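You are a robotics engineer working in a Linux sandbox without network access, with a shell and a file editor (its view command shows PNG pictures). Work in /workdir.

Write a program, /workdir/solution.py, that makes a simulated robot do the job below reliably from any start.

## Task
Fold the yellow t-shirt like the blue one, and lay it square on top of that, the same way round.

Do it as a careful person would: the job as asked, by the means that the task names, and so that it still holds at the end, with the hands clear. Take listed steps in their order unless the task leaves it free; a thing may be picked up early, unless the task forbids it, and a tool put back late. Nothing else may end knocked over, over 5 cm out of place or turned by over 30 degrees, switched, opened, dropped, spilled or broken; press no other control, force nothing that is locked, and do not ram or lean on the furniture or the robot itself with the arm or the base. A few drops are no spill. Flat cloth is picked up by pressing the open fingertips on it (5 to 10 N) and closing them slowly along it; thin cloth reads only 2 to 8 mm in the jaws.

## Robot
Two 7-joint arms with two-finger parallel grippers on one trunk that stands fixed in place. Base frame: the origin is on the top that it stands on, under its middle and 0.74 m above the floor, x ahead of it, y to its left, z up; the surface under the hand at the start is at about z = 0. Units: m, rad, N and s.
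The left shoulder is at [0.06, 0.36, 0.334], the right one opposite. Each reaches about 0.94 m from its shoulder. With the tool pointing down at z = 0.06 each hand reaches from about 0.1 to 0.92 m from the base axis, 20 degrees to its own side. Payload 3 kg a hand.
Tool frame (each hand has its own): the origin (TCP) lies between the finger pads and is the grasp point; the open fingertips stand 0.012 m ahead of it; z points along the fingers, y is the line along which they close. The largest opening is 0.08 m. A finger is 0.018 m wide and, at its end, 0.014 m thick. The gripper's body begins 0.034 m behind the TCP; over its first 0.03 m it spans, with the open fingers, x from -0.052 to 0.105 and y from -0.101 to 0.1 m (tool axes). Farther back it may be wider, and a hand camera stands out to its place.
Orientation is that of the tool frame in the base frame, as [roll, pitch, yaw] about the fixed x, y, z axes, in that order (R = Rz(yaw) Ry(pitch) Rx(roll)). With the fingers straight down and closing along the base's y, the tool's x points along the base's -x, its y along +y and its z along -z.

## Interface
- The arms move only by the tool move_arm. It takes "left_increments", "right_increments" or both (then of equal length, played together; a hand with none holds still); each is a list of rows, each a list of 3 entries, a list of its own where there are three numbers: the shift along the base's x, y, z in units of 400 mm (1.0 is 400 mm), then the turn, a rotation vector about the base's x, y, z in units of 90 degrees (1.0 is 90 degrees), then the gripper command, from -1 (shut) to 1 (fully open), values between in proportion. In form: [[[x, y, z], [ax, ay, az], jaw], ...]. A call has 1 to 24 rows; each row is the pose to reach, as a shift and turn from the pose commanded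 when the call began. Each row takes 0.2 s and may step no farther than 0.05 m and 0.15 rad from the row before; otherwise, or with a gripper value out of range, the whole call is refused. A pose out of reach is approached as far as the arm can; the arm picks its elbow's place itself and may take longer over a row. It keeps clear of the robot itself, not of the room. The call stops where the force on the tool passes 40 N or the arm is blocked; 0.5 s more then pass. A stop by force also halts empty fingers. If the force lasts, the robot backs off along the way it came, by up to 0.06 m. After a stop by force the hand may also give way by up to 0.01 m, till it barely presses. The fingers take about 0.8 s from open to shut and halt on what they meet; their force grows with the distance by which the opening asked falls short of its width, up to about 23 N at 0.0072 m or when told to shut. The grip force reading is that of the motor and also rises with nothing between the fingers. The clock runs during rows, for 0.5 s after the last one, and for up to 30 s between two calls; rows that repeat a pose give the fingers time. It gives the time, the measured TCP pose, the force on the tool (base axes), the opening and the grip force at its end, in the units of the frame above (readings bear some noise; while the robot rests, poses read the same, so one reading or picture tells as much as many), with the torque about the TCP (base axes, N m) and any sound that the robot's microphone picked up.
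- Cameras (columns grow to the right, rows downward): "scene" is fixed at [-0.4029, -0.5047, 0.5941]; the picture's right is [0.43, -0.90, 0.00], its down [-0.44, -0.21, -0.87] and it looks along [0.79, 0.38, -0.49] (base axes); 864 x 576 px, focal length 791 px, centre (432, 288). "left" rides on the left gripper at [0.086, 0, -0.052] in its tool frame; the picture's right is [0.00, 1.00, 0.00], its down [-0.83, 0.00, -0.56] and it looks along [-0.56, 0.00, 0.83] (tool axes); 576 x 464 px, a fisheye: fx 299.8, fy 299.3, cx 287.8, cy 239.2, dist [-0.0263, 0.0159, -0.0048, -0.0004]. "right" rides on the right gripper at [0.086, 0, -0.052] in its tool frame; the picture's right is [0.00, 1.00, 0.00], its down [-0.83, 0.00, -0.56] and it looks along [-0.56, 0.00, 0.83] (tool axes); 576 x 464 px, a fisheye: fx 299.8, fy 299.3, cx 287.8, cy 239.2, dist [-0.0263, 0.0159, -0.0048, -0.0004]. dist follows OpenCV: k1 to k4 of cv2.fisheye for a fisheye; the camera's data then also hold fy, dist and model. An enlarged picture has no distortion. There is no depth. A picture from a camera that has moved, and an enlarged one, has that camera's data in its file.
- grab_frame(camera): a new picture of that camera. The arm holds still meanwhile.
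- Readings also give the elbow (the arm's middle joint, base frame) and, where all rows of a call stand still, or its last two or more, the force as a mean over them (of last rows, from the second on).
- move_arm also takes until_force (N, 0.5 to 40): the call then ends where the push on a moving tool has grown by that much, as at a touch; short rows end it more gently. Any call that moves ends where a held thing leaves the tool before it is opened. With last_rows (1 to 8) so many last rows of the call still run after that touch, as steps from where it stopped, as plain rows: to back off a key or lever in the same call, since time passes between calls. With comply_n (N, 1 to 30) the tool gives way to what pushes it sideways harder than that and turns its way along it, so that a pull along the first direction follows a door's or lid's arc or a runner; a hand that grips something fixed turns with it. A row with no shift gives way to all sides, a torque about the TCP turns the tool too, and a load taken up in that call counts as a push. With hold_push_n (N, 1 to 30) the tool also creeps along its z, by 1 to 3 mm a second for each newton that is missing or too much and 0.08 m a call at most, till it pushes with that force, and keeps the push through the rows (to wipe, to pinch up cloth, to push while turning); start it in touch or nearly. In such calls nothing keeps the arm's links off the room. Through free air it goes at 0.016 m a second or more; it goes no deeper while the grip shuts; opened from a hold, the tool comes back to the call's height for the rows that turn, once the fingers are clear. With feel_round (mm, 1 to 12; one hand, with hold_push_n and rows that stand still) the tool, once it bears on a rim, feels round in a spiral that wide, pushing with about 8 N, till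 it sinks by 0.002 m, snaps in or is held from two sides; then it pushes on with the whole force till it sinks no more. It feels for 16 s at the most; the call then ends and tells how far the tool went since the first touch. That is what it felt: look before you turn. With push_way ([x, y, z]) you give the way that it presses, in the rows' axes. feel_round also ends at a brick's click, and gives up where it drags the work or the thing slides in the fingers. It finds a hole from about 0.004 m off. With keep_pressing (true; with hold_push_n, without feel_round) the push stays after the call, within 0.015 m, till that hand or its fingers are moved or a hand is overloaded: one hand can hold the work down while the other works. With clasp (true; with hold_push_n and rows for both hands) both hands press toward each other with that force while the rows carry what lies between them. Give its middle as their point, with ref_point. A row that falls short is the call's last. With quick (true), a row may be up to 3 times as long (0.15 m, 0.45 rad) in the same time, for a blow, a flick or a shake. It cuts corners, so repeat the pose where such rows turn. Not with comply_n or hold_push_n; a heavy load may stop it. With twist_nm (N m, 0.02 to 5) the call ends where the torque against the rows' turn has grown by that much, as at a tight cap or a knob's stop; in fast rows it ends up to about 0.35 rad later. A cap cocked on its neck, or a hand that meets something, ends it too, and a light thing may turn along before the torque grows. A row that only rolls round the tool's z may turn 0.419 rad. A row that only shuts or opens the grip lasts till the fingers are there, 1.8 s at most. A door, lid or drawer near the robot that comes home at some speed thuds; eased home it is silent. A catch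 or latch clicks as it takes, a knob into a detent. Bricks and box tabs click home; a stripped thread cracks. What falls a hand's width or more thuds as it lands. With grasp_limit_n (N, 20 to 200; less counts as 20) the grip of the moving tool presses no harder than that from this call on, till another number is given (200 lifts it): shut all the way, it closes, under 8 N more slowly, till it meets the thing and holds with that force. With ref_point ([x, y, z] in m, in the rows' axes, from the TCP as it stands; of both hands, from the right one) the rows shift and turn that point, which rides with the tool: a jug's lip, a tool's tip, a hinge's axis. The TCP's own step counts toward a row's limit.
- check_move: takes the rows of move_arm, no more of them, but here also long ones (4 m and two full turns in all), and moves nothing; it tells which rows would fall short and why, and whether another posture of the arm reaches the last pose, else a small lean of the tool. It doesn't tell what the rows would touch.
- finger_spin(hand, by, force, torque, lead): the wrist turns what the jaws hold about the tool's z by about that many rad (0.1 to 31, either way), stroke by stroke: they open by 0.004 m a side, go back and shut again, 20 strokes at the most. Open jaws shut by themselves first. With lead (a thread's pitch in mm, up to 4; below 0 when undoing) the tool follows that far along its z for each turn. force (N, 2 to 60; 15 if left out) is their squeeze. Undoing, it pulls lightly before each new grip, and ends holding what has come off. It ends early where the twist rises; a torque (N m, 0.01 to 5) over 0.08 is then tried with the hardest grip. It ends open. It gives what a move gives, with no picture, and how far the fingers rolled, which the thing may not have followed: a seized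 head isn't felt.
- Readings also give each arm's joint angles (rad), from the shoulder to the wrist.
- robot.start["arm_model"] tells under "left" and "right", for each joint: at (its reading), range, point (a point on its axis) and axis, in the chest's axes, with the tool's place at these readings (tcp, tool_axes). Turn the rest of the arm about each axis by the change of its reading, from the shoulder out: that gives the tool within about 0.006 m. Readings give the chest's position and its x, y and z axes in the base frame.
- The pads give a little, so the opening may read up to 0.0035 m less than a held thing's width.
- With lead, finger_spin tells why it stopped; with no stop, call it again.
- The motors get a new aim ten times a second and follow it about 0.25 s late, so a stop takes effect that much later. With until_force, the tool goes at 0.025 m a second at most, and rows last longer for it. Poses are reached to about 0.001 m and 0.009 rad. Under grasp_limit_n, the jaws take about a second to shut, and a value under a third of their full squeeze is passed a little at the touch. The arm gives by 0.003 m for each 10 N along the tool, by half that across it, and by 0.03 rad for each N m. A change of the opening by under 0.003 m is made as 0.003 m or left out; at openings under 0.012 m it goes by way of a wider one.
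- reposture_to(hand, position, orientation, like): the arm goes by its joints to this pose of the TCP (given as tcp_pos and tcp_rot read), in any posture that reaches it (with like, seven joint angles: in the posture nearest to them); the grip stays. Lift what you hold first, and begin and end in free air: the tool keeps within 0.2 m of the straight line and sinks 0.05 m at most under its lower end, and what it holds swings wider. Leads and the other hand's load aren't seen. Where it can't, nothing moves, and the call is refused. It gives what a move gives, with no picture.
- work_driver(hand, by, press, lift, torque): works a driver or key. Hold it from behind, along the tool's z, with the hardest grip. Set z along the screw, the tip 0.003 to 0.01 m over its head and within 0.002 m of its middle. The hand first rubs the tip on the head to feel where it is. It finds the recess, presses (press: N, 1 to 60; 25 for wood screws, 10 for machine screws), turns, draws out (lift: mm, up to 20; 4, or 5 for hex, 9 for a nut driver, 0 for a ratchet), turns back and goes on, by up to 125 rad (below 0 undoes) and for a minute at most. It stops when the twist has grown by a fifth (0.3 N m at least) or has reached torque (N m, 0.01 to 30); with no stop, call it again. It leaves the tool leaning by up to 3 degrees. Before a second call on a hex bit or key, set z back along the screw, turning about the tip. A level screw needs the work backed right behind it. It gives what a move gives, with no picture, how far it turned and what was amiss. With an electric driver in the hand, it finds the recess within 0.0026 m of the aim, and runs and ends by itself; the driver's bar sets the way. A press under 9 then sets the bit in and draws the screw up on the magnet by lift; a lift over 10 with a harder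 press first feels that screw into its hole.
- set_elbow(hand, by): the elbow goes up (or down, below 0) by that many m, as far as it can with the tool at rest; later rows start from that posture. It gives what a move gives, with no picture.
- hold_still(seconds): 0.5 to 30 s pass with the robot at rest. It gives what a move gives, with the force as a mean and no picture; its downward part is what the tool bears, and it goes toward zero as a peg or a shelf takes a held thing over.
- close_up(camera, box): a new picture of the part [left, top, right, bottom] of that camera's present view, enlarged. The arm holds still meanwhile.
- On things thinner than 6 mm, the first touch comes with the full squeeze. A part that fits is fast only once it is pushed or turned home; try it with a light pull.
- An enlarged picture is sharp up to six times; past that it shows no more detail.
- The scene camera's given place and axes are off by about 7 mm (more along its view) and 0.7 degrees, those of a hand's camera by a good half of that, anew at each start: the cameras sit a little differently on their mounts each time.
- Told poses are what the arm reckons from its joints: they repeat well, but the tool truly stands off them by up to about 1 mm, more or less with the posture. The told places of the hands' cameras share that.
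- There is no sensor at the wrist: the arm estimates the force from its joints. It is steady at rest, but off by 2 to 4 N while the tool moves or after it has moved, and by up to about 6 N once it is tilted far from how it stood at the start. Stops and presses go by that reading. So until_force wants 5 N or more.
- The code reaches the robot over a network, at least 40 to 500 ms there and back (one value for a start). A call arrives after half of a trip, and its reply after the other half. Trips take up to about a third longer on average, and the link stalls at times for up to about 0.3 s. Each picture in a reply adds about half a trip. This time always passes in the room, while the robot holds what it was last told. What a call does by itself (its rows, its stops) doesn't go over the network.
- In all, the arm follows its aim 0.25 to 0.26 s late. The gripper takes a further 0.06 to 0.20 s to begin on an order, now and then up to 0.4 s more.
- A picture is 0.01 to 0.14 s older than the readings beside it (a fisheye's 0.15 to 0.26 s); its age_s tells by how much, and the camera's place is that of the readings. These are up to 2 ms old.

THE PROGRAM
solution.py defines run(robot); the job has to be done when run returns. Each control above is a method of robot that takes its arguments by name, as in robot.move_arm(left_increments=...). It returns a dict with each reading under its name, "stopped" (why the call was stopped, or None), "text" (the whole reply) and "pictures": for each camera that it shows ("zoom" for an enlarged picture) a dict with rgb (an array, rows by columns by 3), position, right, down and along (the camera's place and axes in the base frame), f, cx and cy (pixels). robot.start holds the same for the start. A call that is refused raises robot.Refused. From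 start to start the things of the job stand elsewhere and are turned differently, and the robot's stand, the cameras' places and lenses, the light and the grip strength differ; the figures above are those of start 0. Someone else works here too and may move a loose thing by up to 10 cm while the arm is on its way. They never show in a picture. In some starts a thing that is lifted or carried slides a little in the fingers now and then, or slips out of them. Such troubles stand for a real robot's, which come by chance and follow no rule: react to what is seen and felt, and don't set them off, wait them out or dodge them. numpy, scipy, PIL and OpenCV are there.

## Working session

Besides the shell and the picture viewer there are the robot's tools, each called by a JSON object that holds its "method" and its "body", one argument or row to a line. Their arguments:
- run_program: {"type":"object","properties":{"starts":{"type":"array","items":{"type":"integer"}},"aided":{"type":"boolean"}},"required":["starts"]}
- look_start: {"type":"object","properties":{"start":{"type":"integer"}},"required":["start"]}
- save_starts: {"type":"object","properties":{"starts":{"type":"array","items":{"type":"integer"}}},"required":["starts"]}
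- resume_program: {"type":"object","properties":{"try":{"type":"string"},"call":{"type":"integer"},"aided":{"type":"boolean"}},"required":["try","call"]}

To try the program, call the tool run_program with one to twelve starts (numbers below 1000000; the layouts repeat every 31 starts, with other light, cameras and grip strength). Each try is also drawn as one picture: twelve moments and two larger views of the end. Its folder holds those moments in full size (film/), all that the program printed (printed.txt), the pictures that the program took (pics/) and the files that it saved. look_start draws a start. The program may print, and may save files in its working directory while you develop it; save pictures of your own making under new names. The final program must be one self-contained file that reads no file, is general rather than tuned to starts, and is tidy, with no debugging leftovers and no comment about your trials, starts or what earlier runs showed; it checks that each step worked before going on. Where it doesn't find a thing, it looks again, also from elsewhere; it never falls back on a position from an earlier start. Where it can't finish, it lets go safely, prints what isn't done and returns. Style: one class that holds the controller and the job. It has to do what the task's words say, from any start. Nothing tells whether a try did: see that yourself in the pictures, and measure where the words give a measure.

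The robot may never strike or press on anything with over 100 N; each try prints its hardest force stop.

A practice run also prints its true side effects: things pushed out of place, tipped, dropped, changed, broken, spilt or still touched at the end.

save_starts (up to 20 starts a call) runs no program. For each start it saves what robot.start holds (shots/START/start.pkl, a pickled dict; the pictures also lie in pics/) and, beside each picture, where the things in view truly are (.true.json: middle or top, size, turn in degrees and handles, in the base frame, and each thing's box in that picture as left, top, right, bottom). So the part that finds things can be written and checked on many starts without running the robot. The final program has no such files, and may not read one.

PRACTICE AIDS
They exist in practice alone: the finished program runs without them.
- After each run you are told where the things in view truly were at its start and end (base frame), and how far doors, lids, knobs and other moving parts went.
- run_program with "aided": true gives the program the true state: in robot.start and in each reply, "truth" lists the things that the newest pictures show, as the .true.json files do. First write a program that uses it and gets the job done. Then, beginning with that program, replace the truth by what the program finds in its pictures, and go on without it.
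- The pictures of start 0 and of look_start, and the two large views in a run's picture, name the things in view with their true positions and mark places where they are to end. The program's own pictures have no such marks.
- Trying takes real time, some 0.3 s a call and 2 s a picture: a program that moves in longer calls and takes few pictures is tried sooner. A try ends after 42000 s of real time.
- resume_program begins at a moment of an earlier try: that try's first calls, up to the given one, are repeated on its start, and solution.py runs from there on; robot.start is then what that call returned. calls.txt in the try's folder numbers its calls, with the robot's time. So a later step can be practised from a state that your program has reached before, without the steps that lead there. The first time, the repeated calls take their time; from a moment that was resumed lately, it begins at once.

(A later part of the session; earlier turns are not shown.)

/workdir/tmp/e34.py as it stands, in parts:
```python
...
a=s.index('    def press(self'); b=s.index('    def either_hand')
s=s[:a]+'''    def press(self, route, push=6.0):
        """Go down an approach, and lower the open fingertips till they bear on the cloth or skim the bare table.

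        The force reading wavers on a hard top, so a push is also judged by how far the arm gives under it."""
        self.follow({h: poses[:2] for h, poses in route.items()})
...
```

```bash
cd /workdir; cat src/40_job.py
```

```text
    # ---------------------------------------------------------------- looking

    def survey(self):
        """Find the pile and the shirt, from other places too if need be, and map the table."""
        for over in (None, (0.4, 0.1), (0.3, 0.55), (0.3, -0.55)):
            self.park(over)
            pictures = {h: self.photo(h) for h in HANDS}
            shirt = self.yellow(np.where(MAP[..., 1:] > 0, *(self.top_view(pictures[h], 0.01) for h in HANDS)))
            piles = [(abs(pile.middle[1] - self.pose[h][1]), pile) for h in HANDS if (pile := self.find_pile(pictures[h]))]
            if piles:
                self.pile = min(piles, key=lambda found: found[0])[1]
            if shirt.any() and (piles or self.pile and self.beyond(self.pile, MAP[shirt]).min() < 0):
                self.shirt_at = MAP[shirt].mean(0)
                self.map_table(pictures)
                self.trace("survey", table=self.table, walls=self.walls, pile=np.hstack(self.pile), shirt=self.shirt_at)
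                return
        raise Trouble("the yellow shirt or the blue one is not to be seen")

    def close_look(self, place):
        """A sharp picture from above a place."""
        hand = self.park(place)
        self.trace("look", hand=hand)
        return self.robot.close_up(camera=hand, box=[108, 20, 468, 380])["pictures"]["zoom"]

    def look(self, height=0.004):
        """A sharp picture of the shirt, and its patch on the map."""
        for _ in range(3):
            picture, expected = self.close_look(self.shirt_at), self.shirt_at
            view = self.top_view(picture, height)
            mask = self.yellow(view)
            self.trace("view", view=view)
            if not mask.any():
                self.survey()
                continue
            self.shirt_at = MAP[mask].mean(0)
            if np.linalg.norm(self.shirt_at - expected) < 0.1:
                return picture, mask
        raise Trouble("the shirt is not to be seen whole")

    def within(self, mask, point, inset):
        """The point of a patch nearest to one given that lies inset from its rim and clear of the table's edge."""
        points = MAP[(ndimage.distance_transform_edt(mask) * CELL >= inset) & (MAP[..., 0] < self.table[0] - 0.025)]
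        if not len(points):
            raise Trouble("no part of the shirt lies where it can be pinched")
        return points[np.argmin(np.linalg.norm(points - point, axis=1))]

    def corner_near(self, mask, point, way):
        """The shirt's corner that points that way near a point."""
        near = mask & (np.linalg.norm(MAP - point, axis=2) < 0.045) & (MAP[..., 0] < self.table[0])
        return self.tip_of(near, way)[0] if near.any() else point

    # ------------------------------------------------------------ spreading out

    def hang_length(self, hand):
        """How far the shirt hangs below a hand, as the other hand's camera sees it."""
        picture, top = self.photo(OTHER[hand]), self.pose[hand][:3]
        across = np.r_[left_of(unit(top[:2] - picture["position"][:2])), 0]
        drop, aside = np.meshgrid(np.arange(0, top[2] + 0.03, CELL), np.arange(-0.2, 0.2, CELL), indexing="ij")
        mask = self.yellow(self.sample(picture, top + aside[..., None] * across - drop[..., None] * [0, 0, 1]))
        if not mask.any():
            raise Trouble("the shirt does not hang from the hand")
        return min(drop[mask].max(), 0.52)

    def take_lowest(self, hand):
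        """Let the shirt hang from a hand, sweep its lowest end onto the table and pinch that with the other hand."""
        other, side, spot = OTHER[hand], SIDE[hand], self.free_spot()
        held, idle = self.pose[hand], self.pose[other]
        watch = self.at(other, spot + [0.02, -side * 0.3], 0.34, side * np.pi / 2, tilt=-0.3, opening=0.08)
        aside = self.at(other, (max(idle[0], 0.36), -side * max(-side * idle[1], -side * watch[1])), max(idle[2], 0.32))
        yaw = np.clip(held[3] * -side, 0.0, 2.0) * -side
        self.go({hand: [self.at(hand, 0.7 * held[:2] + 0.3 * spot, max(0.3, held[2])), self.at(hand, spot, 0.55, yaw)],
                 other: [aside, watch]}, [LOOSE, HOLDING])
        length = self.hang_length(hand)
        self.trace("state", length=length)
        trailing = ((0.0, -0.07, length + 0.03), (0.02, 0.22, length - 0.075), (0.03, 0.31, length - 0.21))
        following = ((-0.34, 0.33, -0.1), (-0.1, 0.27, 0.2), (-0.02, 0.24, 0.25))
        self.go({hand: [self.at(hand, spot + [x, side * y], max(z, 0.1)) for x, y, z in trailing],
                 other: [self.at(other, spot + [0.02, side * y], z, tilt=tilt) for y, z, tilt in following]},
                [LOOSE, LOOSE, HOLDING], 0.035)
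        view = self.top_view(self.photo(other), 0.004)
        mask = self.yellow(view) & (np.linalg.norm(MAP - spot, axis=2) < 0.23)
        if not mask.any():
            raise Trouble("the shirt's end did not reach the table")
        tip, out = self.tip_of(mask, [0, -side])
        self.trace("tip", view=view, points=[tip])
        self.take(({other: Grip(tip - 0.018 * out, left_of(out), 0.04, anchored=False)}, {}))
        return length

    def hand_over_hand(self, hand, from_corner):
        """Work on to a cuff and the opposite hem corner, and lay the shirt down from those."""
        for turn in range(6):
            if self.take_lowest(hand) > 0.42 and (turn or from_corner):
                middle = 1.5 * self.free_spot()[1]
                self.go({h: [self.at(h, self.pose[h], 0.15 + self.pose[h][2] / 2),
                             self.at(h, (0.42, middle + SIDE[h] * 0.2), 0.37)] for h in HANDS}, [LOOSE, HOLDING])
                span = self.stretch(0.53)
                if span > 0.435:
                    cloth = [(0, left, 0) for left in np.linspace(-span, span, 5) / 2]
                    cloth += [(outward, side * left, -0.03) for outward, left in ((0.23, 0.1), (0.17, 0.18)) for side in (1, -1)]
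                    spot = self.find_spot(span, 0.29, cloth, (0.26, 0))
                    self.lay(spot, span - 0.01, 0.26)
                    self.shirt_at = spot.middle + 0.1 * along(spot.heading)
                    return
            self.release([hand], 0.07)
            hand = OTHER[hand]
        raise Trouble("the shirt does not come to hang by its corners")

    def pick_up(self, mask, choices):
        """Pinch an end of the shirt by the handiest of some choices of hand and the end's heading; gives the hand."""
        free = mask & (self.beyond(self.pile, MAP) > 0.04)

        def grip_at(angle):
            if free.sum() < 400:
                return Grip(self.within(mask, self.pile.middle, 0.02), along(angle), 0.05, PILE_TOP + 0.01, False)
            tip, out = self.tip_of(free, along(angle))
            return Grip(self.within(mask, tip - 0.018 * out, 0.005), left_of(out), 0.05, 0.002, False)

        def cost(option):
            hand, grip = option
            return (self.reach(hand, grip.place, 0.42) + max(0, 0.06 - self.room_at(grip.place)[0])
                    + max(0, grip.place[0] - self.table[0] + 0.04) + 0.01 * self.chance.random())

        options = sorted(((hand, grip_at(angle)) for hand, angle in choices), key=cost)
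        hand, = self.take(*(({hand: grip}, {}) for hand, grip in options[:6]))
        return hand

    def shake_out(self):
        """Pick the shirt up by any end and get it by two opposite corners."""
        self.survey()
        _, mask = self.look(0.012)
        self.hand_over_hand(self.pick_up(mask, product(HANDS, np.arange(0, 6.2, 0.5))), from_corner=False)

    def side_spot(self, neck):
        """The spot for the shirt laid down from one side, with its neck to the left (1) or right (-1)."""
        cloth = [(outward, neck * left, -0.03) for outward in (0, 0.08, 0.16, 0.235)
                 for left in (-0.197, -0.09, 0.02, 0.12, 0.22)]
        return self.find_spot(0.37, 0.33, cloth + [(0.325, neck * 0.118, 0.025)], (0.06, -neck * 0.19))

    def turn_over(self, shoulder, hem):
        """Lift the shirt by a shoulder and the hem on that side, and trail it down with that side nearest."""
        neck = np.sign(shoulder.place[1] - hem.place[1])
        grips = dict(zip(HANDS, (shoulder, hem)[::int(neck)]))
        spot = self.side_spot(neck)
        apart = grips["left"].place - grips["right"].place
        turn = wrap(spot.heading + np.pi / 2 - heading(apart))
        way = self.laying(spot, min(np.linalg.norm(apart), 0.34), 0.34, turn)
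        for h in HANDS:
            way[h].insert(0, (*(0.6 * grips[h].place + 0.4 * np.array(way[h][0][:2])), 0.2, 0.4 * turn))
        self.follow({h: poses[:2] for h, poses in self.take((grips, way)).items()})
        self.lay(spot, self.stretch(0.395), 0.34)
        self.shirt_at = spot.middle + 0.13 * along(spot.heading)

    def seam_grip(self, lie, mask, point):
        """A pinch along the shirt's top edge, at a depth and side."""
        return Grip(self.within(mask, lie.collar + point @ lie.frame, 0.012), lie.frame[1], 0.04, anchored=False,
                    least=BOTH_LAYERS)

    def open_out(self):
        """From the slanting lie, lift the far shoulder and its hem corner; from any other, try a corner not yet held.

        A shirt whose hem corner is bunched, or would end out of one hand's reach, is taken up by its far sleeve."""
        for _ in range(6):
            self.survey()
            _, mask = self.look()
            lie = self.fit_slanting(mask)
            neck = -int(np.sign(lie.frame[0, 1]))
            wanted = neck if self.side_spot(neck).cost < self.side_spot(-neck).cost + 0.02 else -neck
            neck_hand, hem_hand = HANDS[::wanted]
            self.trace("slanting", shape=lie.shape, error=lie.error, neck=neck, wanted=wanted, lines=[lie.corners])
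            if lie.error > 0.01 or lie.shape[3] > -0.1:
                self.hand_over_hand(self.pick_up(mask, [(hem_hand, -wanted * angle) for angle in (0.4, 0.7)]), lie.error < 0.018)
            elif neck != wanted or lie.shape[0] < 0.39:
                self.take(({neck_hand: self.seam_grip(lie, mask, SLEEVE_GRIP)}, {}))
                self.hand_over_hand(neck_hand, True)
            else:
                tip, out = self.tip_of(mask, unit(lie.corners[0] - lie.corners[-1]))
                self.turn_over(self.seam_grip(lie, mask, SHOULDER_GRIP), Grip(tip - 0.018 * out, left_of(out), 0.045, anchored=False))
                self.face_up = 0.0
                return
        raise Mess("the shirt does not lie spread between its corners")

    def lay_flat(self):
        """Turn the shirt over till it lies flat on its face with the near side folded in; gives how it lies.

        Each turn changes the face, so what the neckline shows is added up over all looks."""
        far_lengths = [LENGTH]
        for _ in range(7):
            picture, mask = self.look()
            lie = self.fit_flat(mask)
            front = self.neckline(picture, lie.collar, lie.frame, 0.004, (0.8, 1.3), 8)[0]
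            near_top, near_hem, far_pit, far_hem, near_length, far_length, _, _ = lie.shape
            self.trace("lie", shape=lie.shape, error=lie.error, front=front, lines=[lie.corners])
            self.face_up += front - 0.42
            far_lengths.append(far_length)
            if lie.error > 0.016 or near_top + far_pit < 0.17 or max(far_lengths[-2:]) < 0.398:
                break
            clean = lie.error < 0.006 and min(near_length, far_length) > 0.408
            if clean and self.face_up < 0 and 0.07 < near_top < 0.094 and 0.205 < near_hem + far_hem < 0.25:
                return lie, mask
            shoulder, out = self.seam_grip(lie, mask, CREASE_GRIP), unit(lie.corners[1] - lie.corners[0])
            corner = self.corner_near(mask, lie.corners[1], out + lie.frame[0])
            hem = self.within(mask, corner - 0.07 * out - (0.017 + 0.022 * self.failures) * lie.frame[0], 0.011)
            self.trace("grips", points=[shoulder.place, hem])
            self.turn_over(shoulder, Grip(hem, out, 0.04, anchored=False, least=BOTH_LAYERS))
            self.face_up, self.failures = -self.face_up, 0
        raise Mess("the shirt does not come to lie flat")

    # ------------------------------------------------------------------ folding

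    def fold_side(self):
        """With the shirt flat on its face, fold the far hem corner and sleeve in to the blue shirt's width."""
        lie, mask = self.lay_flat()
        down = unit(lie.corners[0] - lie.corners[-1])
        out = left_of(down) * np.sign(lie.frame[1] @ left_of(down))
        top = lie.collar + [0.03, WIDTH / 2] @ lie.frame
        crease = unit(lie.corners[0] + WIDTH * out - top)
        out = unit(out - (out @ crease) * crease)
        corner = self.corner_near(mask, lie.corners[1], out + down)
        pair = [Grip(self.within(mask, lie.corners[4], 0.016), out, 0.032),
                Grip(self.within(mask, corner - 0.009 * out - 0.012 * down, 0.006), out, 0.032)]
        grips, way = dict(zip(HANDS, sorted(pair, key=lambda grip: -grip.place[1]))), {}
        for h, grip in grips.items():
            held = grip.place - grip.gap / 2 * out
            radius = (held - top) @ out
            height, tug = (0.03, 0.005 * out - 0.004 * down) if grip is pair[0] else (0.022, 0.006 * out)
            way[h] = self.and_off([(*(held - radius * (1 - c) * out - tug * (c < 0)), height + s * max(radius, 0.02), 0)
                                   for c, s in ((0.55, 0.55), (0.0, 0.9), (-0.65, 0.55), (-1.0, 0.0))])
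        self.trace("fold", points=[g.place for g in pair], lines=[[top, top + 0.4 * crease]])
        self.put(self.take((grips, way)))
        self.collar = heading(-down)

    def tuck_in(self):
        """Fold in what still sticks out at the strip's sides; gives the strip and its patch."""
        for _ in range(4):
            _, mask = self.look(0.006)
            strip = self.fit_box(mask, self.collar)
            rim, across = self.outline(mask), along(strip.heading + np.pi / 2)
            aside = (rim - strip.middle) @ across
            tip, over = rim[np.argmax(np.abs(aside))], np.abs(aside).max() - strip.width / 2
            self.trace("strip", box=np.hstack(strip), over=over, lines=[self.rim_of(strip)])
            past = np.max((strip.middle - rim) @ along(strip.heading)) - strip.length / 2
            self.trace("past", past=past)
            if not (0.402 < strip.length < 0.45 and 0.15 < strip.width < 0.184 and past < 0.018):
                break
            if over < 0.015:
                return strip, mask
            out = across * np.sign((tip - strip.middle) @ across)
            grip = Grip(self.within(mask, tip - 0.007 * out, 0.006), out, 0.026)
            held = grip.place - 0.013 * out
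            travel = (held - strip.middle) @ out - strip.width / 2 + np.clip(1.7 * over, 0.04, 0.09)
            way = self.and_off([(*(held - share * travel * out), 0.033 + rise * travel, 0)
                                for share, rise in ((0.15, 0.2), (0.45, 0.35), (0.8, 0.2), (1.0, 0.0))])
< truncated lines 254-258 >
... one first, through all layers of the end that lies along out; and how deep they reach."""
        ends = self.end_of(MAP[mask], out)
        inner = (ends @ out).min() - bite
        gaps = np.minimum(ends @ out - inner + 0.008, 0.08)
        return [Grip(end + (inner + gap / 2 - end @ out) * out, out, gap, 0.14 * bite, True, 0.11, least)
                for end, gap in zip(ends, gaps)], inner

    def fold_in_half(self):
        """Carry the strip's hem over to its collar, having drawn it in till both hands reach that far."""
        strip, mask = self.tuck_in()
        out = -along(strip.heading)
        pair, inner = self.end_grips(mask, out, 0.025, 0.0015)
        rest = self.end_of(MAP[mask], -out)
        landing = rest.mean(0) + 0.011 * out
        radius, aside = (inner - landing @ out) / 2, (landing - (pair[0].place + pair[1].place) / 2) @ left_of(out)
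        pulls = np.maximum(abs(landing[1]) - np.array([0.175, 0.21, 0.245, 0.275]), 0.0) / abs(out[1])
        crease = landing + (radius + 0.01) * out + np.outer([-0.09, 0, 0.09], left_of(out))
        rooms = {pull: min(self.room_at(crease + pull * out).min(), 0.025) for pull in pulls}
        options = []
        for order, pull in product((1, -1), [pull for pull, room in rooms.items() if room > max(rooms.values()) - 0.01]):
            stations = [(0.3 * pull - 0.015, 0.075, 0), (pull + min(pull, 0.028) - 0.045, 0.13, 0)]
            stations += [(pull - (1 - c) * radius, 0.03 + s * radius, (1 - c) / 2)
                         for c, s in ((-0.1, 0.86), (-0.55, 0.58), (-0.9, 0.2), (-1.0, 0.0))]
            grips = dict(zip(HANDS[::order], pair))
            options.append((grips, {h: self.and_off([(*(grip.place + (ahead - grip.gap / 2) * out + share * aside * left_of(out)),
                                                      height, 0) for ahead, height, share in stations])
                                    for h, grip in grips.items()}))
        self.trace("half", landing=landing, radius=radius, points=[*(g.place for g in pair), *rest])
        route = self.take(*options[:5], easy=3.0)
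        rest += np.mean([route[h][-2, :2] for h in HANDS], 0) - landing
        shift = np.zeros(2)
        for first in (0, 1, 1):
            for poses in route.values():
                poses[1, :2] -= (shift @ out) * out
            self.follow({h: poses[first:3] for h, poses in route.items()}, 0.03)
            if not all(self.holds(h) for h in HANDS):
                raise Mess("the shirt slipped from the fingers")
            shift = self.end_shift(rest, -out)
            if shift @ out > -0.018:
                break
        route = {h: poses[3:] + np.outer([0.6, 1, 1, 1], np.r_[shift, np.zeros(5)]) for h, poses in route.items()}
        self.put(self.clear([(route, [HOLDING] * 4)]))
        self.shirt_at, self.collar = rest.mean(0) + shift + 0.1 * out, heading(-out)

    def end_shift(self, expected, way):
        """How far the strip's end on the table lies from where it is expected, as the hands' cameras see it."""
        shifts = []
        for h in HANDS:
            view = self.top_view(self.photo(h), 0.01)
            window = Box(expected.mean(0), heading(way), 0.26, 0.3)
            points = MAP[self.yellow(view) & (self.beyond(window, MAP) < 0)]
            if len(points) > 1500:
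                ends = self.end_of(points, way)
                self.trace("hem", view=view, shift=np.mean(ends - expected, 0), spans=np.linalg.norm([ends[0] - ends[1], expected[0] - expected[1]], axis=1), points=[*expected, *ends])
                if abs(np.diff(ends - expected, axis=0)[0] @ left_of(way)) < 0.02:
                    shifts.append(np.mean(ends - expected, 0))
        if not shifts:
            return np.zeros(2)
        return np.clip(np.mean(shifts, 0), -0.06, 0.06)

    # ----------------------------------------------------------------- stacking

    def inspect(self, level):
        """The folded shirt's picture, patch and rectangle, having seen that it is neat and of the right size."""
        picture, mask = self.look(level + 0.01)
        box = self.fit_box(mask, self.collar)
        self.collar = box.heading
        over, fill = self.beyond(box, self.outline(mask)).max(), mask.sum() * CELL ** 2 / (box.length * box.width)
        self.trace("packet", box=np.hstack(box), over=over, fill=fill, lines=[self.rim_of(box), self.rim_of(self.pile)])
        if not (0.195 < box.length < 0.245 and 0.155 < box.width < 0.197 and over < 0.015 and fill > 0.96):
            raise Mess("the shirt is not folded neatly")
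        return picture, mask, box

    def staging(self, half, hang):
        """Spots where both hands lay the folded shirt's fold, each with the hand that lets go last and where the fold's
        middle is to come: right on the pile or, as that may be out of one hand's reach, beside it, to be drawn home.

        A shirt drawn by a corner swings in behind it, as a trailer does, and is pulled a little longer."""
        length, swing, miss = (g.ravel() for g in np.meshgrid(np.arange(0.16, 0.41, 0.02), np.linspace(-1.4, 1.4, 29),
                                                              np.linspace(-0.06, 0.06, 5)))
        unswung = 2 * np.arctan(np.tan(swing / 2) * np.exp(-length / TRAILER))
        final, found = self.pile.heading + miss, []
        angle = final + swing - unswung
        ends = self.placed(self.pile.middle, final, (0.024 - hang / 2, 0))
        sides = {h: SIDE[h] * half * np.sign(np.cos(self.pile.heading)) for h in HANDS}
        for lead in HANDS:
            goals = self.placed(ends, final, (0, sides[lead]))
            corners = goals + length[:, None] * along(final - np.arctan2(sides[lead], hang / 2) - unswung).T
            middles = self.placed(corners, angle, (0, -sides[lead]))
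            cost = 0.1 * length + 0.02 * swing ** 2 + 0.4 * np.abs(miss) + self.reach(lead, goals, 0.24)
            cost += (middles[:, 0] < ends[:, 0] - 0.01) | (self.beyond(self.pile, middles) < -0.01)
            for h in HANDS:
                low, high = (self.placed(middles, angle, (ahead, sides[h])) for ahead in (0, 1.2 * hang))
                cost += self.reach(h, low, 0.3) + self.reach(h, high, 0.0)
                cost += 2 * np.maximum(0, high[:, 0] - min(self.walls[1] - 0.05, self.table[0]))
            for best in np.argsort(cost)[[0, 40]]:
                found.append((Spot(middles[best], angle[best], cost[best]), lead, Spot(ends[best], final[best], 0.0)))
        home = Spot(self.pile.middle + (0.004 - hang / 2) * along(self.pile.heading), self.pile.heading, 0.0)
        direct = [(home, lead, home) for lead in sorted(HANDS, key=lambda h: -SIDE[h] * home.middle[1])]
        return direct[:2 * (abs(home.middle[1]) < 0.545)] + sorted(found, key=lambda option: option[0].cost)[:2]

    def carrying(self, grips, start, spot, lead, end, hang):
        """The hands' ways that lift the folded shirt by its fold, trail it down at a spot and draw it on to the pile.

        The fold's middle goes from start by that spot to the spot end, and the hands turn with it while the shirt hangs."""
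        out, ahead = grips[lead].out, along(spot.heading)
        turn, rest = wrap(spot.heading - heading(out)), wrap(end.heading - spot.heading)
        level = PILE_TOP * (self.beyond(self.pile, spot.middle + 0.85 * hang * ahead) < 0)
        stations = [(*(spot.middle + outward * hang * ahead), PILE_TOP + 0.034 + up * (hang + level - PILE_TOP), turn, roll)
                    for outward, up, roll in ((1.2, 1.15, 0), (1.17, 0.96, 0), (0.79, 0.82, 0), (0.38, 0.5, -0.16),
                                              (0.11, 0.14, -0.4), (0, 0, -0.4))]
        x, y, z = stations[0][:3]
        middle = np.array([(*start, 0.1, 0, 0), (*start, z, 0, 0),
                           (max(0.36, (start[0] + x) / 2), (start[1] + y) / 2, z + 0.01, 0.6 * turn, 0), *stations,
                           (*end.middle, stations[-1][2], turn + rest, -0.4)])
        ways = {}
        for h, grip in grips.items():
            way = middle.copy()
            way[:, :2] += (grip.place - start) @ left_of(out) * along(heading(out) + np.pi / 2 + way[:, 3]).T
            laid, home = way[-2:]
            if h == lead:
                halfway = laid + (home - laid) * [0.5, 0.5, 0, 0.7, 0]
                after = [laid, laid, halfway, home, home + [*(-0.05 * along(self.pile.heading)), 0.03, 0, 0]]
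            else:
                away = laid + [0, 0.08 * SIDE[h], 0.16, 0, 0.4]
                away[:2] += unit(away[:2] - self.shoulder(h)) * max(0, 0.36 - np.linalg.norm(away[:2] - self.shoulder(h)))
                after = [laid + [*(-0.05 * ahead), 0.03, 0, 0]] + [away] * 4
            ways[h] = np.vstack([way[:-1], after])
        return ways

    def stack(self):
        """Lift the folded shirt by its fold, with both hands, and lay it on the pile with its collar up."""
        self.survey()
        if self.beyond(self.pile, self.shirt_at) < 0:
            return
        self.pile = self.find_pile(self.close_look(self.pile.middle)) or self.pile
        _, mask, box = self.inspect(0.0)
        out = -along(box.heading)
        pair, inner = self.end_grips(mask, out, 0.028, 0.003)
        start = box.middle + (inner - box.middle @ out) * out + [0.005, 0]
        hang = inner - np.percentile(MAP[mask] @ out, 0.1)
        grips = dict(zip(HANDS, pair[::int(np.sign(np.cos(self.pile.heading)))]))
        options = self.staging((pair[0].place - pair[1].place) @ left_of(out) / 2, hang)
        self.trace("carry", hang=hang, gaps=np.array([g.gap for g in pair]), points=[g.place for g in pair],
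                   options=[(np.round(np.r_[s.middle - e.middle, s.heading - e.heading, e.heading - self.pile.heading, s.cost], 2).tolist(), h) for s, h, e in options])
        route = self.take(*((grips, self.carrying(grips, start, *option, hang)) for option in options), easy=7.0, patience=8)
        lead = min(HANDS, key=lambda h: route[h][-2, 2])
        self.trace("folding", lead=lead, drawn=route[lead][-2, :2] - route[lead][8, :2], pile=np.hstack(self.pile), end=np.array([route[h][8, 3:6] for h in HANDS]).ravel())
        ahead = along(self.pile.heading)
        for poses in route.values():
            poses[7:, :2] += 0.02 * (0.39 - tool_axes(poses[8, 3:6])[:2, 2] @ ahead) * ahead
        self.follow({h: poses[:4] for h, poses in route.items()}, 0.028)
        self.trace("film")
        if not all(self.holds(h) for h in HANDS):
            raise Mess("the folded shirt slipped from the fingers")
        self.shirt_at, self.collar = self.pile.middle, self.pile.heading
        self.follow({h: poses[4:9] for h, poses in route.items()}, 0.02)
        self.put({OTHER[lead]: route[OTHER[lead]][8:10]})
        self.follow({h: poses[10:11] for h, poses in route.items()})
        self.trace("film")
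        self.put({h: poses[11:] for h, poses in route.items()}, 0.02)

    def off_edges(self, mask):
        """How far the shirt would have to shift to lie on the pile's middle, and the most by which their edges differ."""
        box = self.bounds(mask, self.pile.heading)
        shift = self.pile.middle - box.middle
        return shift, np.max(np.abs(shift @ axes_of(box.heading)) + np.abs(np.subtract(box[2:], self.pile[2:])) / 2)

    def square_up(self):
        """Draw the shirt on by its fold, if that has stopped short of the pile's end."""
        for _ in range(2):
            _, mask = self.look(PILE_TOP + 0.005)
            shift, miss = self.off_edges(mask)
            middle, turn = self.pile.middle - shift, wrap(self.pile.heading - self.fit_box(mask, self.collar).heading)
            self.trace("square", miss=miss, shift=shift @ axes_of(self.pile.heading), turn=turn, lines=[self.rim_of(self.bounds(mask, self.pile.heading)), self.rim_of(self.pile)])
            out = -along(self.pile.heading - turn)
            if miss < 0.02 or not 0.008 < shift @ out < 0.06:
                return
            grip = Grip(self.end_of(MAP[mask], out).mean(0) - 0.01 * out, out, 0.044, PILE_TOP + 0.004, True, 0.16, 0.002)
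            held = grip.place - 0.022 * out
            home = self.pile.middle + axes_of(turn) @ (held - middle) + 0.005 * out
            way = self.and_off([(*(held + share * (home - held)), PILE_TOP + 0.03, share * turn) for share in (0.1, 0.5, 1.0)])
            self.trace("pull", points=[grip.place, home])
            self.put(self.take(*self.either_hand(grip, way)), 0.015)

    def check(self):
        """See that the shirt lies smooth and square on the blue one, with its collar showing in the middle."""
        picture, mask, box = self.inspect(PILE_TOP - 0.005)
        view, frame = self.top_view(picture, PILE_TOP), -axes_of(box.heading).T
        tips = box.middle + np.percentile((MAP[mask] - box.middle) @ frame[0], 0.1) * frame[0]
        front, offset = self.neckline(picture, tips - 0.016 * frame[0], frame, PILE_TOP + 0.014, (-1.25, 1.25), 20)
        shading = np.hypot(*np.gradient(cv2.GaussianBlur(self.tints(view)[2], (0, 0), 2)))
        rough = shading[ndimage.binary_erosion(mask, iterations=8) & ((MAP - tips) @ frame[0] > 0.075)].mean()
        blue = ndimage.binary_opening(self.blue(view), iterations=1) & (self.beyond(self.pile, MAP) < 0.05)
        bare = self.beyond(self.bounds(mask, self.pile.heading), MAP[blue]).max(initial=0)
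        miss, turn = self.off_edges(mask)[1], wrap(box.heading - self.pile.heading)
        self.trace("check", front=front, offset=offset, bare=bare, rough=rough * 10, miss=miss, turn=turn, size=np.array(self.bounds(mask, box.heading)[2:]))
        if front < 0.31 or abs(offset[1]) > 0.016:
            raise Mess("the collar does not show in the middle")
        if rough > 0.015:
            raise Mess("the shirt does not lie smooth")
        if bare > 0.017 or miss > 0.023 or abs(turn) > 0.17:
            raise Mess("the shirt does not lie square on the pile")

    # ------------------------------------------------------------------ the job

    def work(self, rounds=4):
        """Go through the steps; one that fails is tried again, and a shirt out of shape is begun anew."""
        steps = (self.shake_out, self.open_out, self.fold_side, self.fold_in_half, self.stack, self.square_up, self.check)
        done = 0
        while done < len(steps):
            try:
                steps[done]()
                done, self.failures = done + 1, 0
            except (Trouble, self.robot.Refused) as trouble:
                self.trace("state", "TROUBLE", steps[done].__name__, trouble)
                self.let_go()
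                self.failures += 1
                if isinstance(trouble, Mess) or self.failures > 3:
                    rounds -= 1
                    if not rounds:
                        print(f"Not done: the yellow shirt is not folded and laid on the blue one ({trouble}).")
                        return
                    done = self.failures = 0
        print("Done: the yellow shirt lies folded on the blue one.")
```

{"method": "run_program", "body": {
  "starts": [106,107,105,93,95,99],
  "aided": true
}}

```text
start 106: the program ran to its end; ended at 330 s after 110 calls; force stops 0; side effects: none; picture: runs/036_start106/film.png
truly, at the start (base frame, m): yellow t-shirt middle [0.222, 0.056, 0.022], its own corners (two of the hem, then the upper outer ends) [[0.185, 0.015, 0.003], [0.223, 0.063, 0.002], [0.277, 0.013, 0.001], [0.135, 0.143, 0.001]], the middle of its top edge [0.249, 0.107, 0.002], 22% lying open; folded blue t-shirt middle [0.301, -0.22, 0.031], turned -98.0 degrees; folded white t-shirt middle [0.311, -0.224, 0.01], turned -101.0 degrees; wooden peg middle [0.516, 0.54, 0.012], turned -87.0 degrees; wooden peg middle [0.563, 0.54, 0.012], turned -92.0 degrees; wooden peg middle [0.54, 0.54, 0.012], turned 88.0 degrees; peg tin middle [0.54, 0.54, 0.018], turned -90.0 degrees
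truly, at the end (base frame, m): yellow t-shirt middle [0.352, 0.291, 0.009], its own corners (two of the hem, then the upper outer ends) [[0.282, 0.263, 0.002], [0.168, 0.099, 0.014], [0.359, 0.36, 0.009], [0.548, 0.313, 0.001]], the middle of its top edge [0.4, 0.452, 0.005], 56% lying open

start 107: the program ran to its end; ended at 293 s after 114 calls; force stops 0; side effects: sh tee is still touched; picture: runs/036_start107/film.png
truly, at the start (base frame, m): yellow t-shirt middle [0.194, 0.1, 0.022], its own corners (two of the hem, then the upper outer ends) [[0.144, 0.076, 0.003], [0.198, 0.106, 0.002], [0.228, 0.039, 0.001], [0.148, 0.214, 0.002]], the middle of its top edge [0.239, 0.136, 0.002], 22% lying open; wooden peg middle [0.516, 0.64, 0.012], turned -87.0 degrees; wooden peg middle [0.54, 0.64, 0.012], turned 88.0 degrees; peg tin middle [0.54, 0.64, 0.018], turned -90.0 degrees; wooden peg middle [0.563, 0.64, 0.012], turned -92.0 degrees
truly, at the end (base frame, m): yellow t-shirt middle [0.36, 0.278, 0.008], its own corners (two of the hem, then the upper outer ends) [[0.46, 0.089, 0.002], [0.557, 0.336, 0.002], [0.342, 0.538, 0.008], [0.215, 0.122, 0.001]], the middle of its top edge [0.375, 0.289, 0.002], 61% lying open; folded white t-shirt middle [0.288, -0.224, 0.01], turned -83.0 degrees; folded blue t-shirt middle [0.277, -0.235, 0.031], turned -81.0 degrees

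start 105: the program ran to its end; ended at 451 s after 157 calls; force stops 0; side effects: none; picture: runs/036_start105/film.png
truly, at the start (base frame, m): yellow t-shirt middle [0.18, -0.157, 0.022], its own corners (two of the hem, then the upper outer ends) [[0.124, -0.16, 0.003], [0.186, -0.153, 0.002], [0.188, -0.227, 0.001], [0.181, -0.034, 0.002]], the middle of its top edge [0.235, -0.141, 0.002], 22% lying open; folded blue t-shirt middle [0.317, -0.504, 0.031], turned -59.0 degrees; folded white t-shirt middle [0.323, -0.499, 0.01], turned -62.0 degrees
truly, at the end (base frame, m): yellow t-shirt middle [0.31, -0.508, 0.053], its own corners (two of the hem, then the upper outer ends) [[0.284, -0.367, 0.002], [0.425, -0.478, 0.045], [0.314, -0.441, 0.06], [0.356, -0.518, 0.051]], the middle of its top edge [0.404, -0.446, 0.043], 29% lying open

start 93: the program ran to its end; ended at 533 s after 172 calls; force stops 0; side effects: none; picture: runs/036_start93/film.png
truly, at the start (base frame, m): yellow t-shirt middle [0.261, -0.151, 0.022], its own corners (two of the hem, then the upper outer ends) [[0.22, -0.189, 0.003], [0.263, -0.144, 0.002], [0.311, -0.2, 0.001], [0.184, -0.055, 0.002]], the middle of its top edge [0.294, -0.104, 0.002], 22% lying open; folded blue t-shirt middle [0.232, -0.598, 0.031], turned -87.0 degrees; folded white t-shirt middle [0.244, -0.592, 0.01], turned -89.0 degrees
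truly, at the end (base frame, m): yellow t-shirt middle [0.222, -0.601, 0.051], its own corners (two of the hem, then the upper outer ends) [[0.241, -0.46, 0.002], [0.315, -0.626, 0.045], [0.287, -0.557, 0.05], [0.268, -0.555, 0.052]], the middle of its top edge [0.336, -0.605, 0.023], 33% lying open

start 95: the program ran to its end; ended at 409 s after 135 calls; force stops 0; side effects: none; picture: runs/036_start95/film.png
truly, at the start (base frame, m): yellow t-shirt middle [0.248, -0.088, 0.022], its own corners (two of the hem, then the upper outer ends) [[0.303, -0.08, 0.003], [0.243, -0.092, 0.002], [0.234, -0.019, 0.001], [0.258, -0.21, 0.002]], the middle of its top edge [0.194, -0.108, 0.002], 22% lying open; folded blue t-shirt middle [0.298, 0.298, 0.031], turned 59.0 degrees
truly, at the end (base frame, m): yellow t-shirt middle [0.381, 0.02, 0.031], its own corners (two of the hem, then the upper outer ends) [[0.37, 0.021, 0.002], [0.471, -0.073, 0.002], [0.424, 0.104, 0.005], [0.363, 0.077, 0.014]], the middle of its top edge [0.322, 0.025, 0.004], 20% lying open

start 99: the program ran to its end; ended at 473 s after 185 calls; force stops 0; side effects: none; picture: runs/036_start99/film.png
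truly, at the start (base frame, m): yellow t-shirt middle [0.17, 0.088, 0.022], its own corners (two of the hem, then the upper outer ends) [[0.12, 0.064, 0.003], [0.174, 0.094, 0.002], [0.203, 0.026, 0.001], [0.124, 0.202, 0.002]], the middle of its top edge [0.215, 0.124, 0.002], 22% lying open; wooden peg middle [0.516, 0.64, 0.012], turned -87.0 degrees; wooden peg middle [0.54, 0.64, 0.012], turned 88.0 degrees; peg tin middle [0.54, 0.64, 0.018], turned -90.0 degrees; wooden peg middle [0.563, 0.64, 0.012], turned -92.0 degrees
truly, at the end (base frame, m): yellow t-shirt middle [0.343, 0.119, 0.015], its own corners (two of the hem, then the upper outer ends) [[0.411, 0.219, 0.026], [0.312, 0.23, 0.014], [0.39, 0.14, 0.005], [0.312, 0.118, 0.02]], the middle of its top edge [0.357, 0.223, 0.002], 24% lying open
```

```bash
cd /workdir; cat dev/lg.sh; W=230 dev/lg.sh 036 105 93 | grep -v STOP | grep -v '<left>\|<right>\|<scene>'
```

```text
#!/bin/sh
# lg.sh RUN START... : short log
r=$1; shift
for s in "$@"; do echo "=== $s"; grep -v " plan \| press \|faults\|pinched\|hanging\|<left>\|<right>\|folded .* t-shirt" /workdir/runs/${r}_start$s/log.txt | sed 's/ l:\[.*q=\[[^]]*\]//' | cut -c1-${W:-200} | grep -v "^ *[0-9.]* *[0-9]* \(tip\|grips\|fold\|state\)$"; done
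=== 105
   3.7     5 survey table=[ 0.656 -0.91   0.488] walls=[-0.2    0.656 -0.93   0.508] pile=[ 0.318 -0.501  0.555  0.214  0.175] shirt=[ 0.178 -0.152]
  33.8   330 state length=0.47
  60.3   572 state length=0.52
  84.9   712 state span=0.498
  97.6   782 survey table=[ 0.656 -0.91   0.486] walls=[-0.2    0.656 -0.93   0.506] pile=[ 0.318 -0.501  0.557  0.215  0.175] shirt=[ 0.404 -0.052]
 101.5   787 slanting shape=[ 0.427  0.196  0.035 -0.102  0.145  1.089 -0.05   0.298] error=0.007 neck=1 wanted=1
 130.5   903 state span=0.394
 143.0   960 lie shape=[ 0.104  0.147  0.159  0.136  0.417  0.439 -0.072  0.647] error=0.003 front=0.22
 171.1  1071 state span=0.393
 184.0  1129 lie shape=[0.086 0.073 0.157 0.174 0.436 0.428 0.018 0.87 ] error=0.003 front=0.717
 210.9  1236 state span=0.393
 224.2  1292 lie shape=[ 0.084  0.082  0.159  0.155  0.43   0.433 -0.101  0.812] error=0.003 front=0.23
 256.2  1391 strip box=[0.348 0.041 1.585 0.423 0.164] over=0.004
 256.2  1391 past past=0.005
 256.2  1391 half landing=[0.347 0.242] radius=0.194
 298.2  1497 hem shift=[ 0.004 -0.006] spans=[0.146 0.13 ]
 298.2  1500 hem shift=[ 0.002 -0.023] spans=[0.12 0.13]
 321.2  1564 survey table=[ 0.656 -0.91   0.486] walls=[-0.2    0.656 -0.93   0.506] pile=[ 0.318 -0.501  0.559  0.215  0.176] shirt=[0.351 0.087]
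 333.6  1573 packet box=[0.352 0.094 1.676 0.21  0.174] over=0.009 fill=1.007
 333.6  1573 carry hang=0.184 gaps=[0.036 0.044] options=[([0.07, 0.19, 0.0, 0.0, 0.02], 'right'), ([0.1, 0.28, 0.0, 0.0, 0.03], 'right')]
 376.4  1677 folding lead=right drawn=[-0.068 -0.188] pile=[ 0.317 -0.504  0.555  0.215  0.176] end=[-0.937 -0.144 -0.047  2.17  -0.246 -0.198]
 383.1  1745 state film
 393.1  1821 state film
 412.2  1879 square miss=0.03 shift=[-0.028 -0.013] turn=-0.032
 412.2  1879 pull
 431.0  1970 square miss=0.038 shift=[-0.008 -0.013] turn=-0.114
 431.0  1970 pull
 450.5  2073 packet box=[ 0.315 -0.501  0.699  0.21   0.198] over=0.017 fill=0.977
 450.5  2073 state TROUBLE check the shirt is not folded neatly
 450.5  2073 enough
=== 93
   3.9     6 survey table=[ 0.664 -0.926  0.476] walls=[-0.2    0.664 -0.946  0.496] pile=[ 0.234 -0.602  0.075  0.216  0.177] shirt=[ 0.252 -0.147]
  40.5   344 state length=0.302
  66.0   664 state length=0.52
  94.0   825 state span=0.529
 113.2   932 survey table=[ 0.664 -0.926  0.476] walls=[-0.2    0.664 -0.946  0.496] pile=[ 0.234 -0.602  0.078  0.217  0.177] shirt=[ 0.427 -0.206]
 116.8   936 slanting shape=[ 0.447  0.138  0.081 -0.222 -0.162  1.182 -0.059  0.279] error=0.009 neck=1 wanted=1
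 156.6  1090 state span=0.395
 171.7  1158 lie shape=[0.108 0.151 0.158 0.123 0.416 0.439 0.082 0.663] error=0.004 front=0.877
 202.1  1271 state span=0.393
 215.8  1327 lie shape=[ 0.088  0.066  0.158  0.182  0.44   0.435 -0.022  0.92 ] error=0.003 front=0.116
 247.5  1407 strip box=[0.368 0.025 1.561 0.431 0.172] over=0.005
 247.5  1407 past past=0.006
 247.5  1407 half landing=[0.368 0.229] radius=0.197
 292.7  1511 hem shift=[-0.011 -0.011] spans=[0.14 0.13]
 292.7  1516 hem shift=[-0.017 -0.004] spans=[0.132 0.13 ]
 309.5  1573 survey table=[ 0.664 -0.926  0.476] walls=[-0.2    0.664 -0.946  0.496] pile=[ 0.233 -0.602  0.077  0.216  0.178] shirt=[0.352 0.075]
 322.4  1582 packet box=[0.357 0.075 1.562 0.206 0.181] over=0.01 fill=0.999
 322.4  1582 carry hang=0.183 gaps=[0.036 0.037] options=[([0.2, 0.18, 0.4, 0.0, 0.04], 'right'), ([0.21, 0.17, 0.66, 0.0, 0.06], 'right')]
 363.1  1773 state TROUBLE stack a pinch caught too little
 371.7  1780 survey table=[ 0.664 -0.926  0.476] walls=[-0.2    0.664 -0.946  0.496] pile=[ 0.233 -0.602  0.079  0.216  0.177] shirt=[0.351 0.076]
 386.3  1789 packet box=[0.354 0.076 1.588 0.207 0.179] over=0.011 fill=1.008
 386.3  1789 carry hang=0.184 gaps=[0.036 0.038] options=[([0.22, 0.19, 0.41, 0.0, 0.04], 'right'), ([0.24, 0.19, 0.77, 0.0, 0.06], 'right')]
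 438.2  2016 folding lead=right drawn=[-0.25  -0.202] pile=[ 0.232 -0.599  0.077  0.218  0.179] end=[-1.291 -0.366  0.458  1.965 -0.324 -0.43 ]
 447.8  2109 state film
 460.7  2214 state film
 477.1  2281 square miss=0.063 shift=[-0.027 -0.024] turn=0.045
 477.1  2281 pull
 500.7  2373 square miss=0.055 shift=[-0.011 -0.012] turn=-0.144
 500.7  2373 pull
 531.5  2524 packet box=[ 0.226 -0.604  0.21   0.223  0.218] over=0.036 fill=0.992
 531.5  2524 state TROUBLE check the shirt is not folded neatly
 531.5  2524 enough
```

```bash
cd /workdir; W=230 dev/lg.sh 036 106 107 95 99 | grep -v STOP | grep -v '<left>\|<right>\|<scene>'; ls runs/036_start105 runs/036_start105/pics; cat dev/mont.py
```

```text
=== 106
  12.8    11 survey table=[ 0.656 -0.718  0.682] walls=[-0.2    0.656 -0.738  0.702] pile=[ 0.294 -0.219 -0.142  0.216  0.18 ] shirt=[0.218 0.063]
  45.9   317 state length=0.376
  73.7   697 state length=0.508
 101.2   880 state span=0.486
 118.0   979 survey table=[ 0.656 -0.716  0.682] walls=[-0.2    0.656 -0.736  0.702] pile=[ 0.294 -0.219 -0.141  0.216  0.18 ] shirt=[0.395 0.305]
 121.5   984 slanting shape=[ 0.392  0.174  0.124 -0.241 -0.085  1.032 -0.121  0.305] error=0.013 neck=-1 wanted=1
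 149.0  1104 state length=0.52
 179.4  1286 state span=0.513
 195.8  1370 survey table=[ 0.656 -0.716  0.68 ] walls=[-0.2    0.656 -0.736  0.7  ] pile=[ 0.294 -0.219 -0.138  0.216  0.18 ] shirt=[0.353 0.292]
 199.4  1375 slanting shape=[ 0.377  0.173  0.077 -0.231  0.092  1.106 -0.11   0.278] error=0.005 neck=1 wanted=1
 227.3  1478 state length=0.504
 259.7  1659 state span=0.526
 275.3  1724 survey table=[ 0.656 -0.716  0.682] walls=[-0.2    0.656 -0.736  0.702] pile=[ 0.294 -0.219 -0.138  0.216  0.18 ] shirt=[0.384 0.307]
 281.1  1729 slanting shape=[ 0.413  0.176  0.045 -0.172  0.06   0.957  0.016  0.28 ] error=0.005 neck=1 wanted=1
 314.8  1867 state span=0.387
 328.1  1931 lie shape=[ 0.094  0.135  0.166 -0.01   0.413  0.323  0.022  0.699] error=0.028 front=0.134
 328.1  1931 state TROUBLE fold_side the shirt does not come to lie flat
 328.1  1931 enough
=== 107
   3.3     4 survey table=[ 0.662 -0.616  0.788] walls=[-0.2    0.662 -0.636  0.808] pile=[ 0.277 -0.233  0.165  0.214  0.178] shirt=[0.191 0.107]
  34.3   246 state length=0.408
  55.1   536 state length=0.434
  76.4   699 state span=0.426
  80.8   731 state length=0.48
 100.0   922 state TROUBLE shake_out stopped in row 14 (right hand): the held thing left the tool; the commanded pose is now the measured one
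 115.0  1019 survey table=[ 0.662 -0.616  0.788] walls=[-0.2    0.662 -0.636  0.808] pile=[ 0.276 -0.234  0.172  0.214  0.178] shirt=[0.354 0.023]
 142.9  1161 state length=0.358
 168.2  1356 state length=0.504
 190.7  1504 state span=0.466
 194.8  1542 state length=0.472
 222.9  1748 state span=0.465
 227.7  1778 state length=0.52
 255.2  1926 state span=0.47
 268.6  1996 survey table=[ 0.66  -0.616  0.786] walls=[-0.2    0.66  -0.636  0.806] pile=[ 0.276 -0.233  0.165  0.214  0.178] shirt=[0.394 0.277]
 271.5  2000 slanting shape=[ 0.404  0.17   0.139 -0.234  0.034  1.025 -0.099  0.304] error=0.015 neck=-1 wanted=1
 290.9  2053 enough
=== 95
   3.0     4 survey table=[ 0.514 -0.726  0.668] walls=[-0.211  1.    -0.746  0.688] pile=[0.297 0.295 2.612 0.217 0.179] shirt=[ 0.256 -0.093]
  30.9   225 state length=0.378
  56.4   585 state length=0.52
  84.9   726 state span=0.529
 100.9   817 survey table=[ 0.518 -0.726  0.668] walls=[-0.207  1.    -0.746  0.688] pile=[0.294 0.289 2.453 0.216 0.179] shirt=[ 0.362 -0.325]
 100.9   821 slanting shape=[ 0.446  0.144  0.082 -0.234 -0.202  1.058 -0.071  0.279] error=0.009 neck=-1 wanted=-1
 138.6   960 state span=0.385
 153.2  1024 lie shape=[0.108 0.145 0.154 0.135 0.419 0.432 0.142 0.256] error=0.004 front=0.143
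 183.8  1133 state span=0.394
 197.3  1198 lie shape=[0.083 0.083 0.158 0.156 0.426 0.438 0.022 0.616] error=0.003 front=0.951
 227.9  1313 state span=0.394
 241.5  1379 lie shape=[0.093 0.109 0.155 0.135 0.429 0.438 0.073 0.526] error=0.003 front=0.141
 270.8  1461 strip box=[ 0.329 -0.367 -1.645  0.427  0.171] over=0.008
 270.8  1461 past past=0.005
 270.8  1461 half landing=[ 0.312 -0.564] radius=0.194
 293.1  1557 hem shift=[-0.018  0.016] spans=[0.155 0.143]
 293.1  1561 hem shift=[-0.024  0.014] spans=[0.143 0.143]
 314.1  1616 survey table=[ 0.514 -0.726  0.668] walls=[-0.211  1.    -0.746  0.688] pile=[0.295 0.29  2.459 0.216 0.179] shirt=[ 0.33  -0.082]
 322.6  1623 packet box=[ 0.33  -0.078 -1.709  0.205  0.173] over=0.014 fill=1.018
 322.6  1623 carry hang=0.181 gaps=[0.036 0.047] options=[([0.0, 0.0, 0.0, 0.0, 0.0], 'left'), ([0.0, 0.0, 0.0, 0.0, 0.0], 'right'), ([0.02, 0.16, 0.73, 0.0, 0.2], 'right'), ([0.01, 0.17, 0.61, -0.06, 0.23], 'right')]
 371.2  1802 folding lead=left drawn=[0. 0.] pile=[0.295 0.29  2.461 0.217 0.179] end=[-2.278 -0.112 -0.271  0.884 -0.036  0.405]
 380.8  1917 state film
 384.4  1935 short ['right hand out of reach, approached as far as the arm can: row 2 (row 2: the arm would meet the other arm; short by 0.01 m and 0.052 rad)']
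 384.4  1935 state TROUBLE stack a hand fell short of its way
 399.4  2013 survey table=[ 0.514 -0.726  0.668] walls=[-0.211  1.    -0.746  0.688] pile=[0.295 0.29  2.455 0.216 0.179] shirt=[0.399 0.012]
 407.5  2020 packet box=[0.393 0.015 2.869 0.22  0.136] over=0.026 fill=0.947
 407.5  2020 state TROUBLE stack the shirt is not folded neatly
 407.5  2020 enough
=== 99
   3.4     5 survey table=[ 0.654 -0.622  0.774] walls=[-0.2    0.654 -0.642  0.794] pile=[ 0.205 -0.145  0.611  0.212  0.18 ] shirt=[0.166 0.096]
  30.4   274 state length=0.362
  59.0   645 state length=0.438
  82.6   816 state span=0.426
  88.2   851 state length=0.482
 110.8  1000 state span=0.407
 115.2  1026 state length=0.502
 136.6  1157 state span=0.456
 140.3  1180 state length=0.5
 171.9  1362 state span=0.45
 177.8  1392 state length=0.52
 204.8  1533 state span=0.499
 217.8  1587 survey table=[ 0.654 -0.622  0.772] walls=[-0.2    0.654 -0.642  0.792] pile=[ 0.205 -0.146  0.606  0.212  0.179] shirt=[0.364 0.293]
 220.0  1592 slanting shape=[ 0.41   0.171  0.063 -0.192  0.129  1.081 -0.022  0.286] error=0.005 neck=-1 wanted=1
 246.9  1702 state length=0.494
 268.5  1813 state span=0.476
 282.4  1871 survey table=[ 0.656 -0.622  0.772] walls=[-0.2    0.656 -0.642  0.792] pile=[ 0.206 -0.145  0.605  0.212  0.179] shirt=[0.375 0.309]
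 284.6  1875 slanting shape=[ 0.45   0.097  0.077 -0.184 -0.003  0.969  0.044  0.273] error=0.008 neck=1 wanted=1
 312.2  1988 state span=0.385
 326.2  2032 lie shape=[ 0.111  0.139  0.156  0.136  0.412  0.42  -0.089  0.467] error=0.004 front=0.118
 352.9  2122 state span=0.394
 365.6  2180 lie shape=[ 0.078  0.09   0.141  0.14   0.418  0.422 -0.171  0.942] error=0.004 front=0.831
 393.5  2278 state span=0.386
 405.8  2331 lie shape=[ 0.076  0.075  0.145  0.152  0.421  0.422 -0.113  0.832] error=0.004 front=0.189
 434.7  2430 strip box=[0.357 0.329 1.512 0.412 0.169] over=0.006
 434.7  2430 past past=0.005
 434.7  2430 half landing=[0.366 0.518] radius=0.185
 455.2  2497 hem shift=[-0.005 -0.012] spans=[0.138 0.138]
 455.2  2499 hem shift=[ 0.002 -0.006] spans=[0.151 0.138]
 466.9  2536 survey table=[ 0.656 -0.62   0.774] walls=[-0.2    0.656 -0.64   0.794] pile=[ 0.206 -0.144  0.604  0.211  0.179] shirt=[0.345 0.13 ]
 473.0  2542 packet box=[0.346 0.13  1.56  0.195 0.181] over=0.006 fill=1.008
 473.0  2542 state TROUBLE stack the shirt is not folded neatly
 473.0  2542 enough
runs/036_start105:
calls.txt
film
film.png
log.txt
pics
printed.txt
solution.py
v01_tip.png
v02_tip.png
v03_slanting.png
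v04_lie.png
v05_grips.png
v06_lie.png
v07_grips.png
v08_lie.png
v09_fold.png
v10_strip.png
v11_half.png
v12_hem.png
v13_hem.png
v14_packet.png
v15_carry.png
v16_square.png
v17_pull.png
v18_square.png
v19_pull.png
v20_packet.png

runs/036_start105/pics:
000_left.json
000_left.png
000_right.json
000_right.png
000_scene.json
000_scene.png
002_left.json
002_left.png
003_right.json
003_right.png
006_right.json
006_right.png
007_zoom.json
007_zoom.png
019_right.json
019_right.png
021_right.json
021_right.png
033_left.json
033_left.png
036_left.json
036_left.png
052_left.json
052_left.png
053_right.json
053_right.png
055_left.json
055_left.png
056_zoom.json
056_zoom.png
073_left.json
073_left.png
074_zoom.json
074_zoom.png
089_left.json
089_left.png
090_zoom.json
090_zoom.png
104_left.json
104_left.png
105_zoom.json
105_zoom.png
117_left.json
117_left.png
118_zoom.json
118_zoom.png
127_left.json
127_left.png
128_right.json
128_right.png
136_left.json
136_left.png
137_right.json
137_right.png
140_right.json
140_right.png
141_zoom.json
141_zoom.png
143_left.json
143_left.png
144_zoom.json
144_zoom.png
155_left.json
155_left.png
156_right.json
156_right.png
157_scene.json
157_scene.png
162_left.json
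162_left.png
163_right.json
163_right.png
164_scene.json
164_scene.png
169_right.json
169_right.png
170_zoom.json
170_zoom.png
179_right.json
179_right.png
180_zoom.json
180_zoom.png
191_right.json
191_right.png
192_zoom.json
192_zoom.png
"""mont.py cols scale files..."""
import sys,cv2,numpy as np,os
c=int(sys.argv[1]); sc=float(sys.argv[2]); ims=[]
for f in sys.argv[3:]:
    im=cv2.resize(cv2.imread(f),None,fx=sc,fy=sc,interpolation=cv2.INTER_AREA); cv2.putText(im,f.replace('runs/','').replace('start','').replace('pics/','')[:-4],(3,12),0,.42,(255,0,255),1); ims.append(im)
H=max(i.shape[0] for i in ims); W=max(i.shape[1] for i in ims)
ims=[np.pad(i,((0,H-i.shape[0]),(0,W-i.shape[1]),(0,0))) for i in ims]; ims+=[ims[0]*0]*(-len(ims)%c)
cv2.imwrite('/workdir/tmp/a.png',np.vstack([np.hstack(ims[i:i+c]) for i in range(0,len(ims),c)]))
```

```bash
cd /workdir; python dev/mont.py 4 0.5 runs/036_start105/pics/144_zoom.png runs/036_start105/pics/170_zoom.png runs/036_start105/pics/180_zoom.png runs/036_start105/pics/192_zoom.png $(ls runs/036_start93/pics/*zoom.png | tail -4); python -c "
import cv2; print(cv2.imread('tmp/a.png').shape)"
```

```text
(576, 1152, 3)
```

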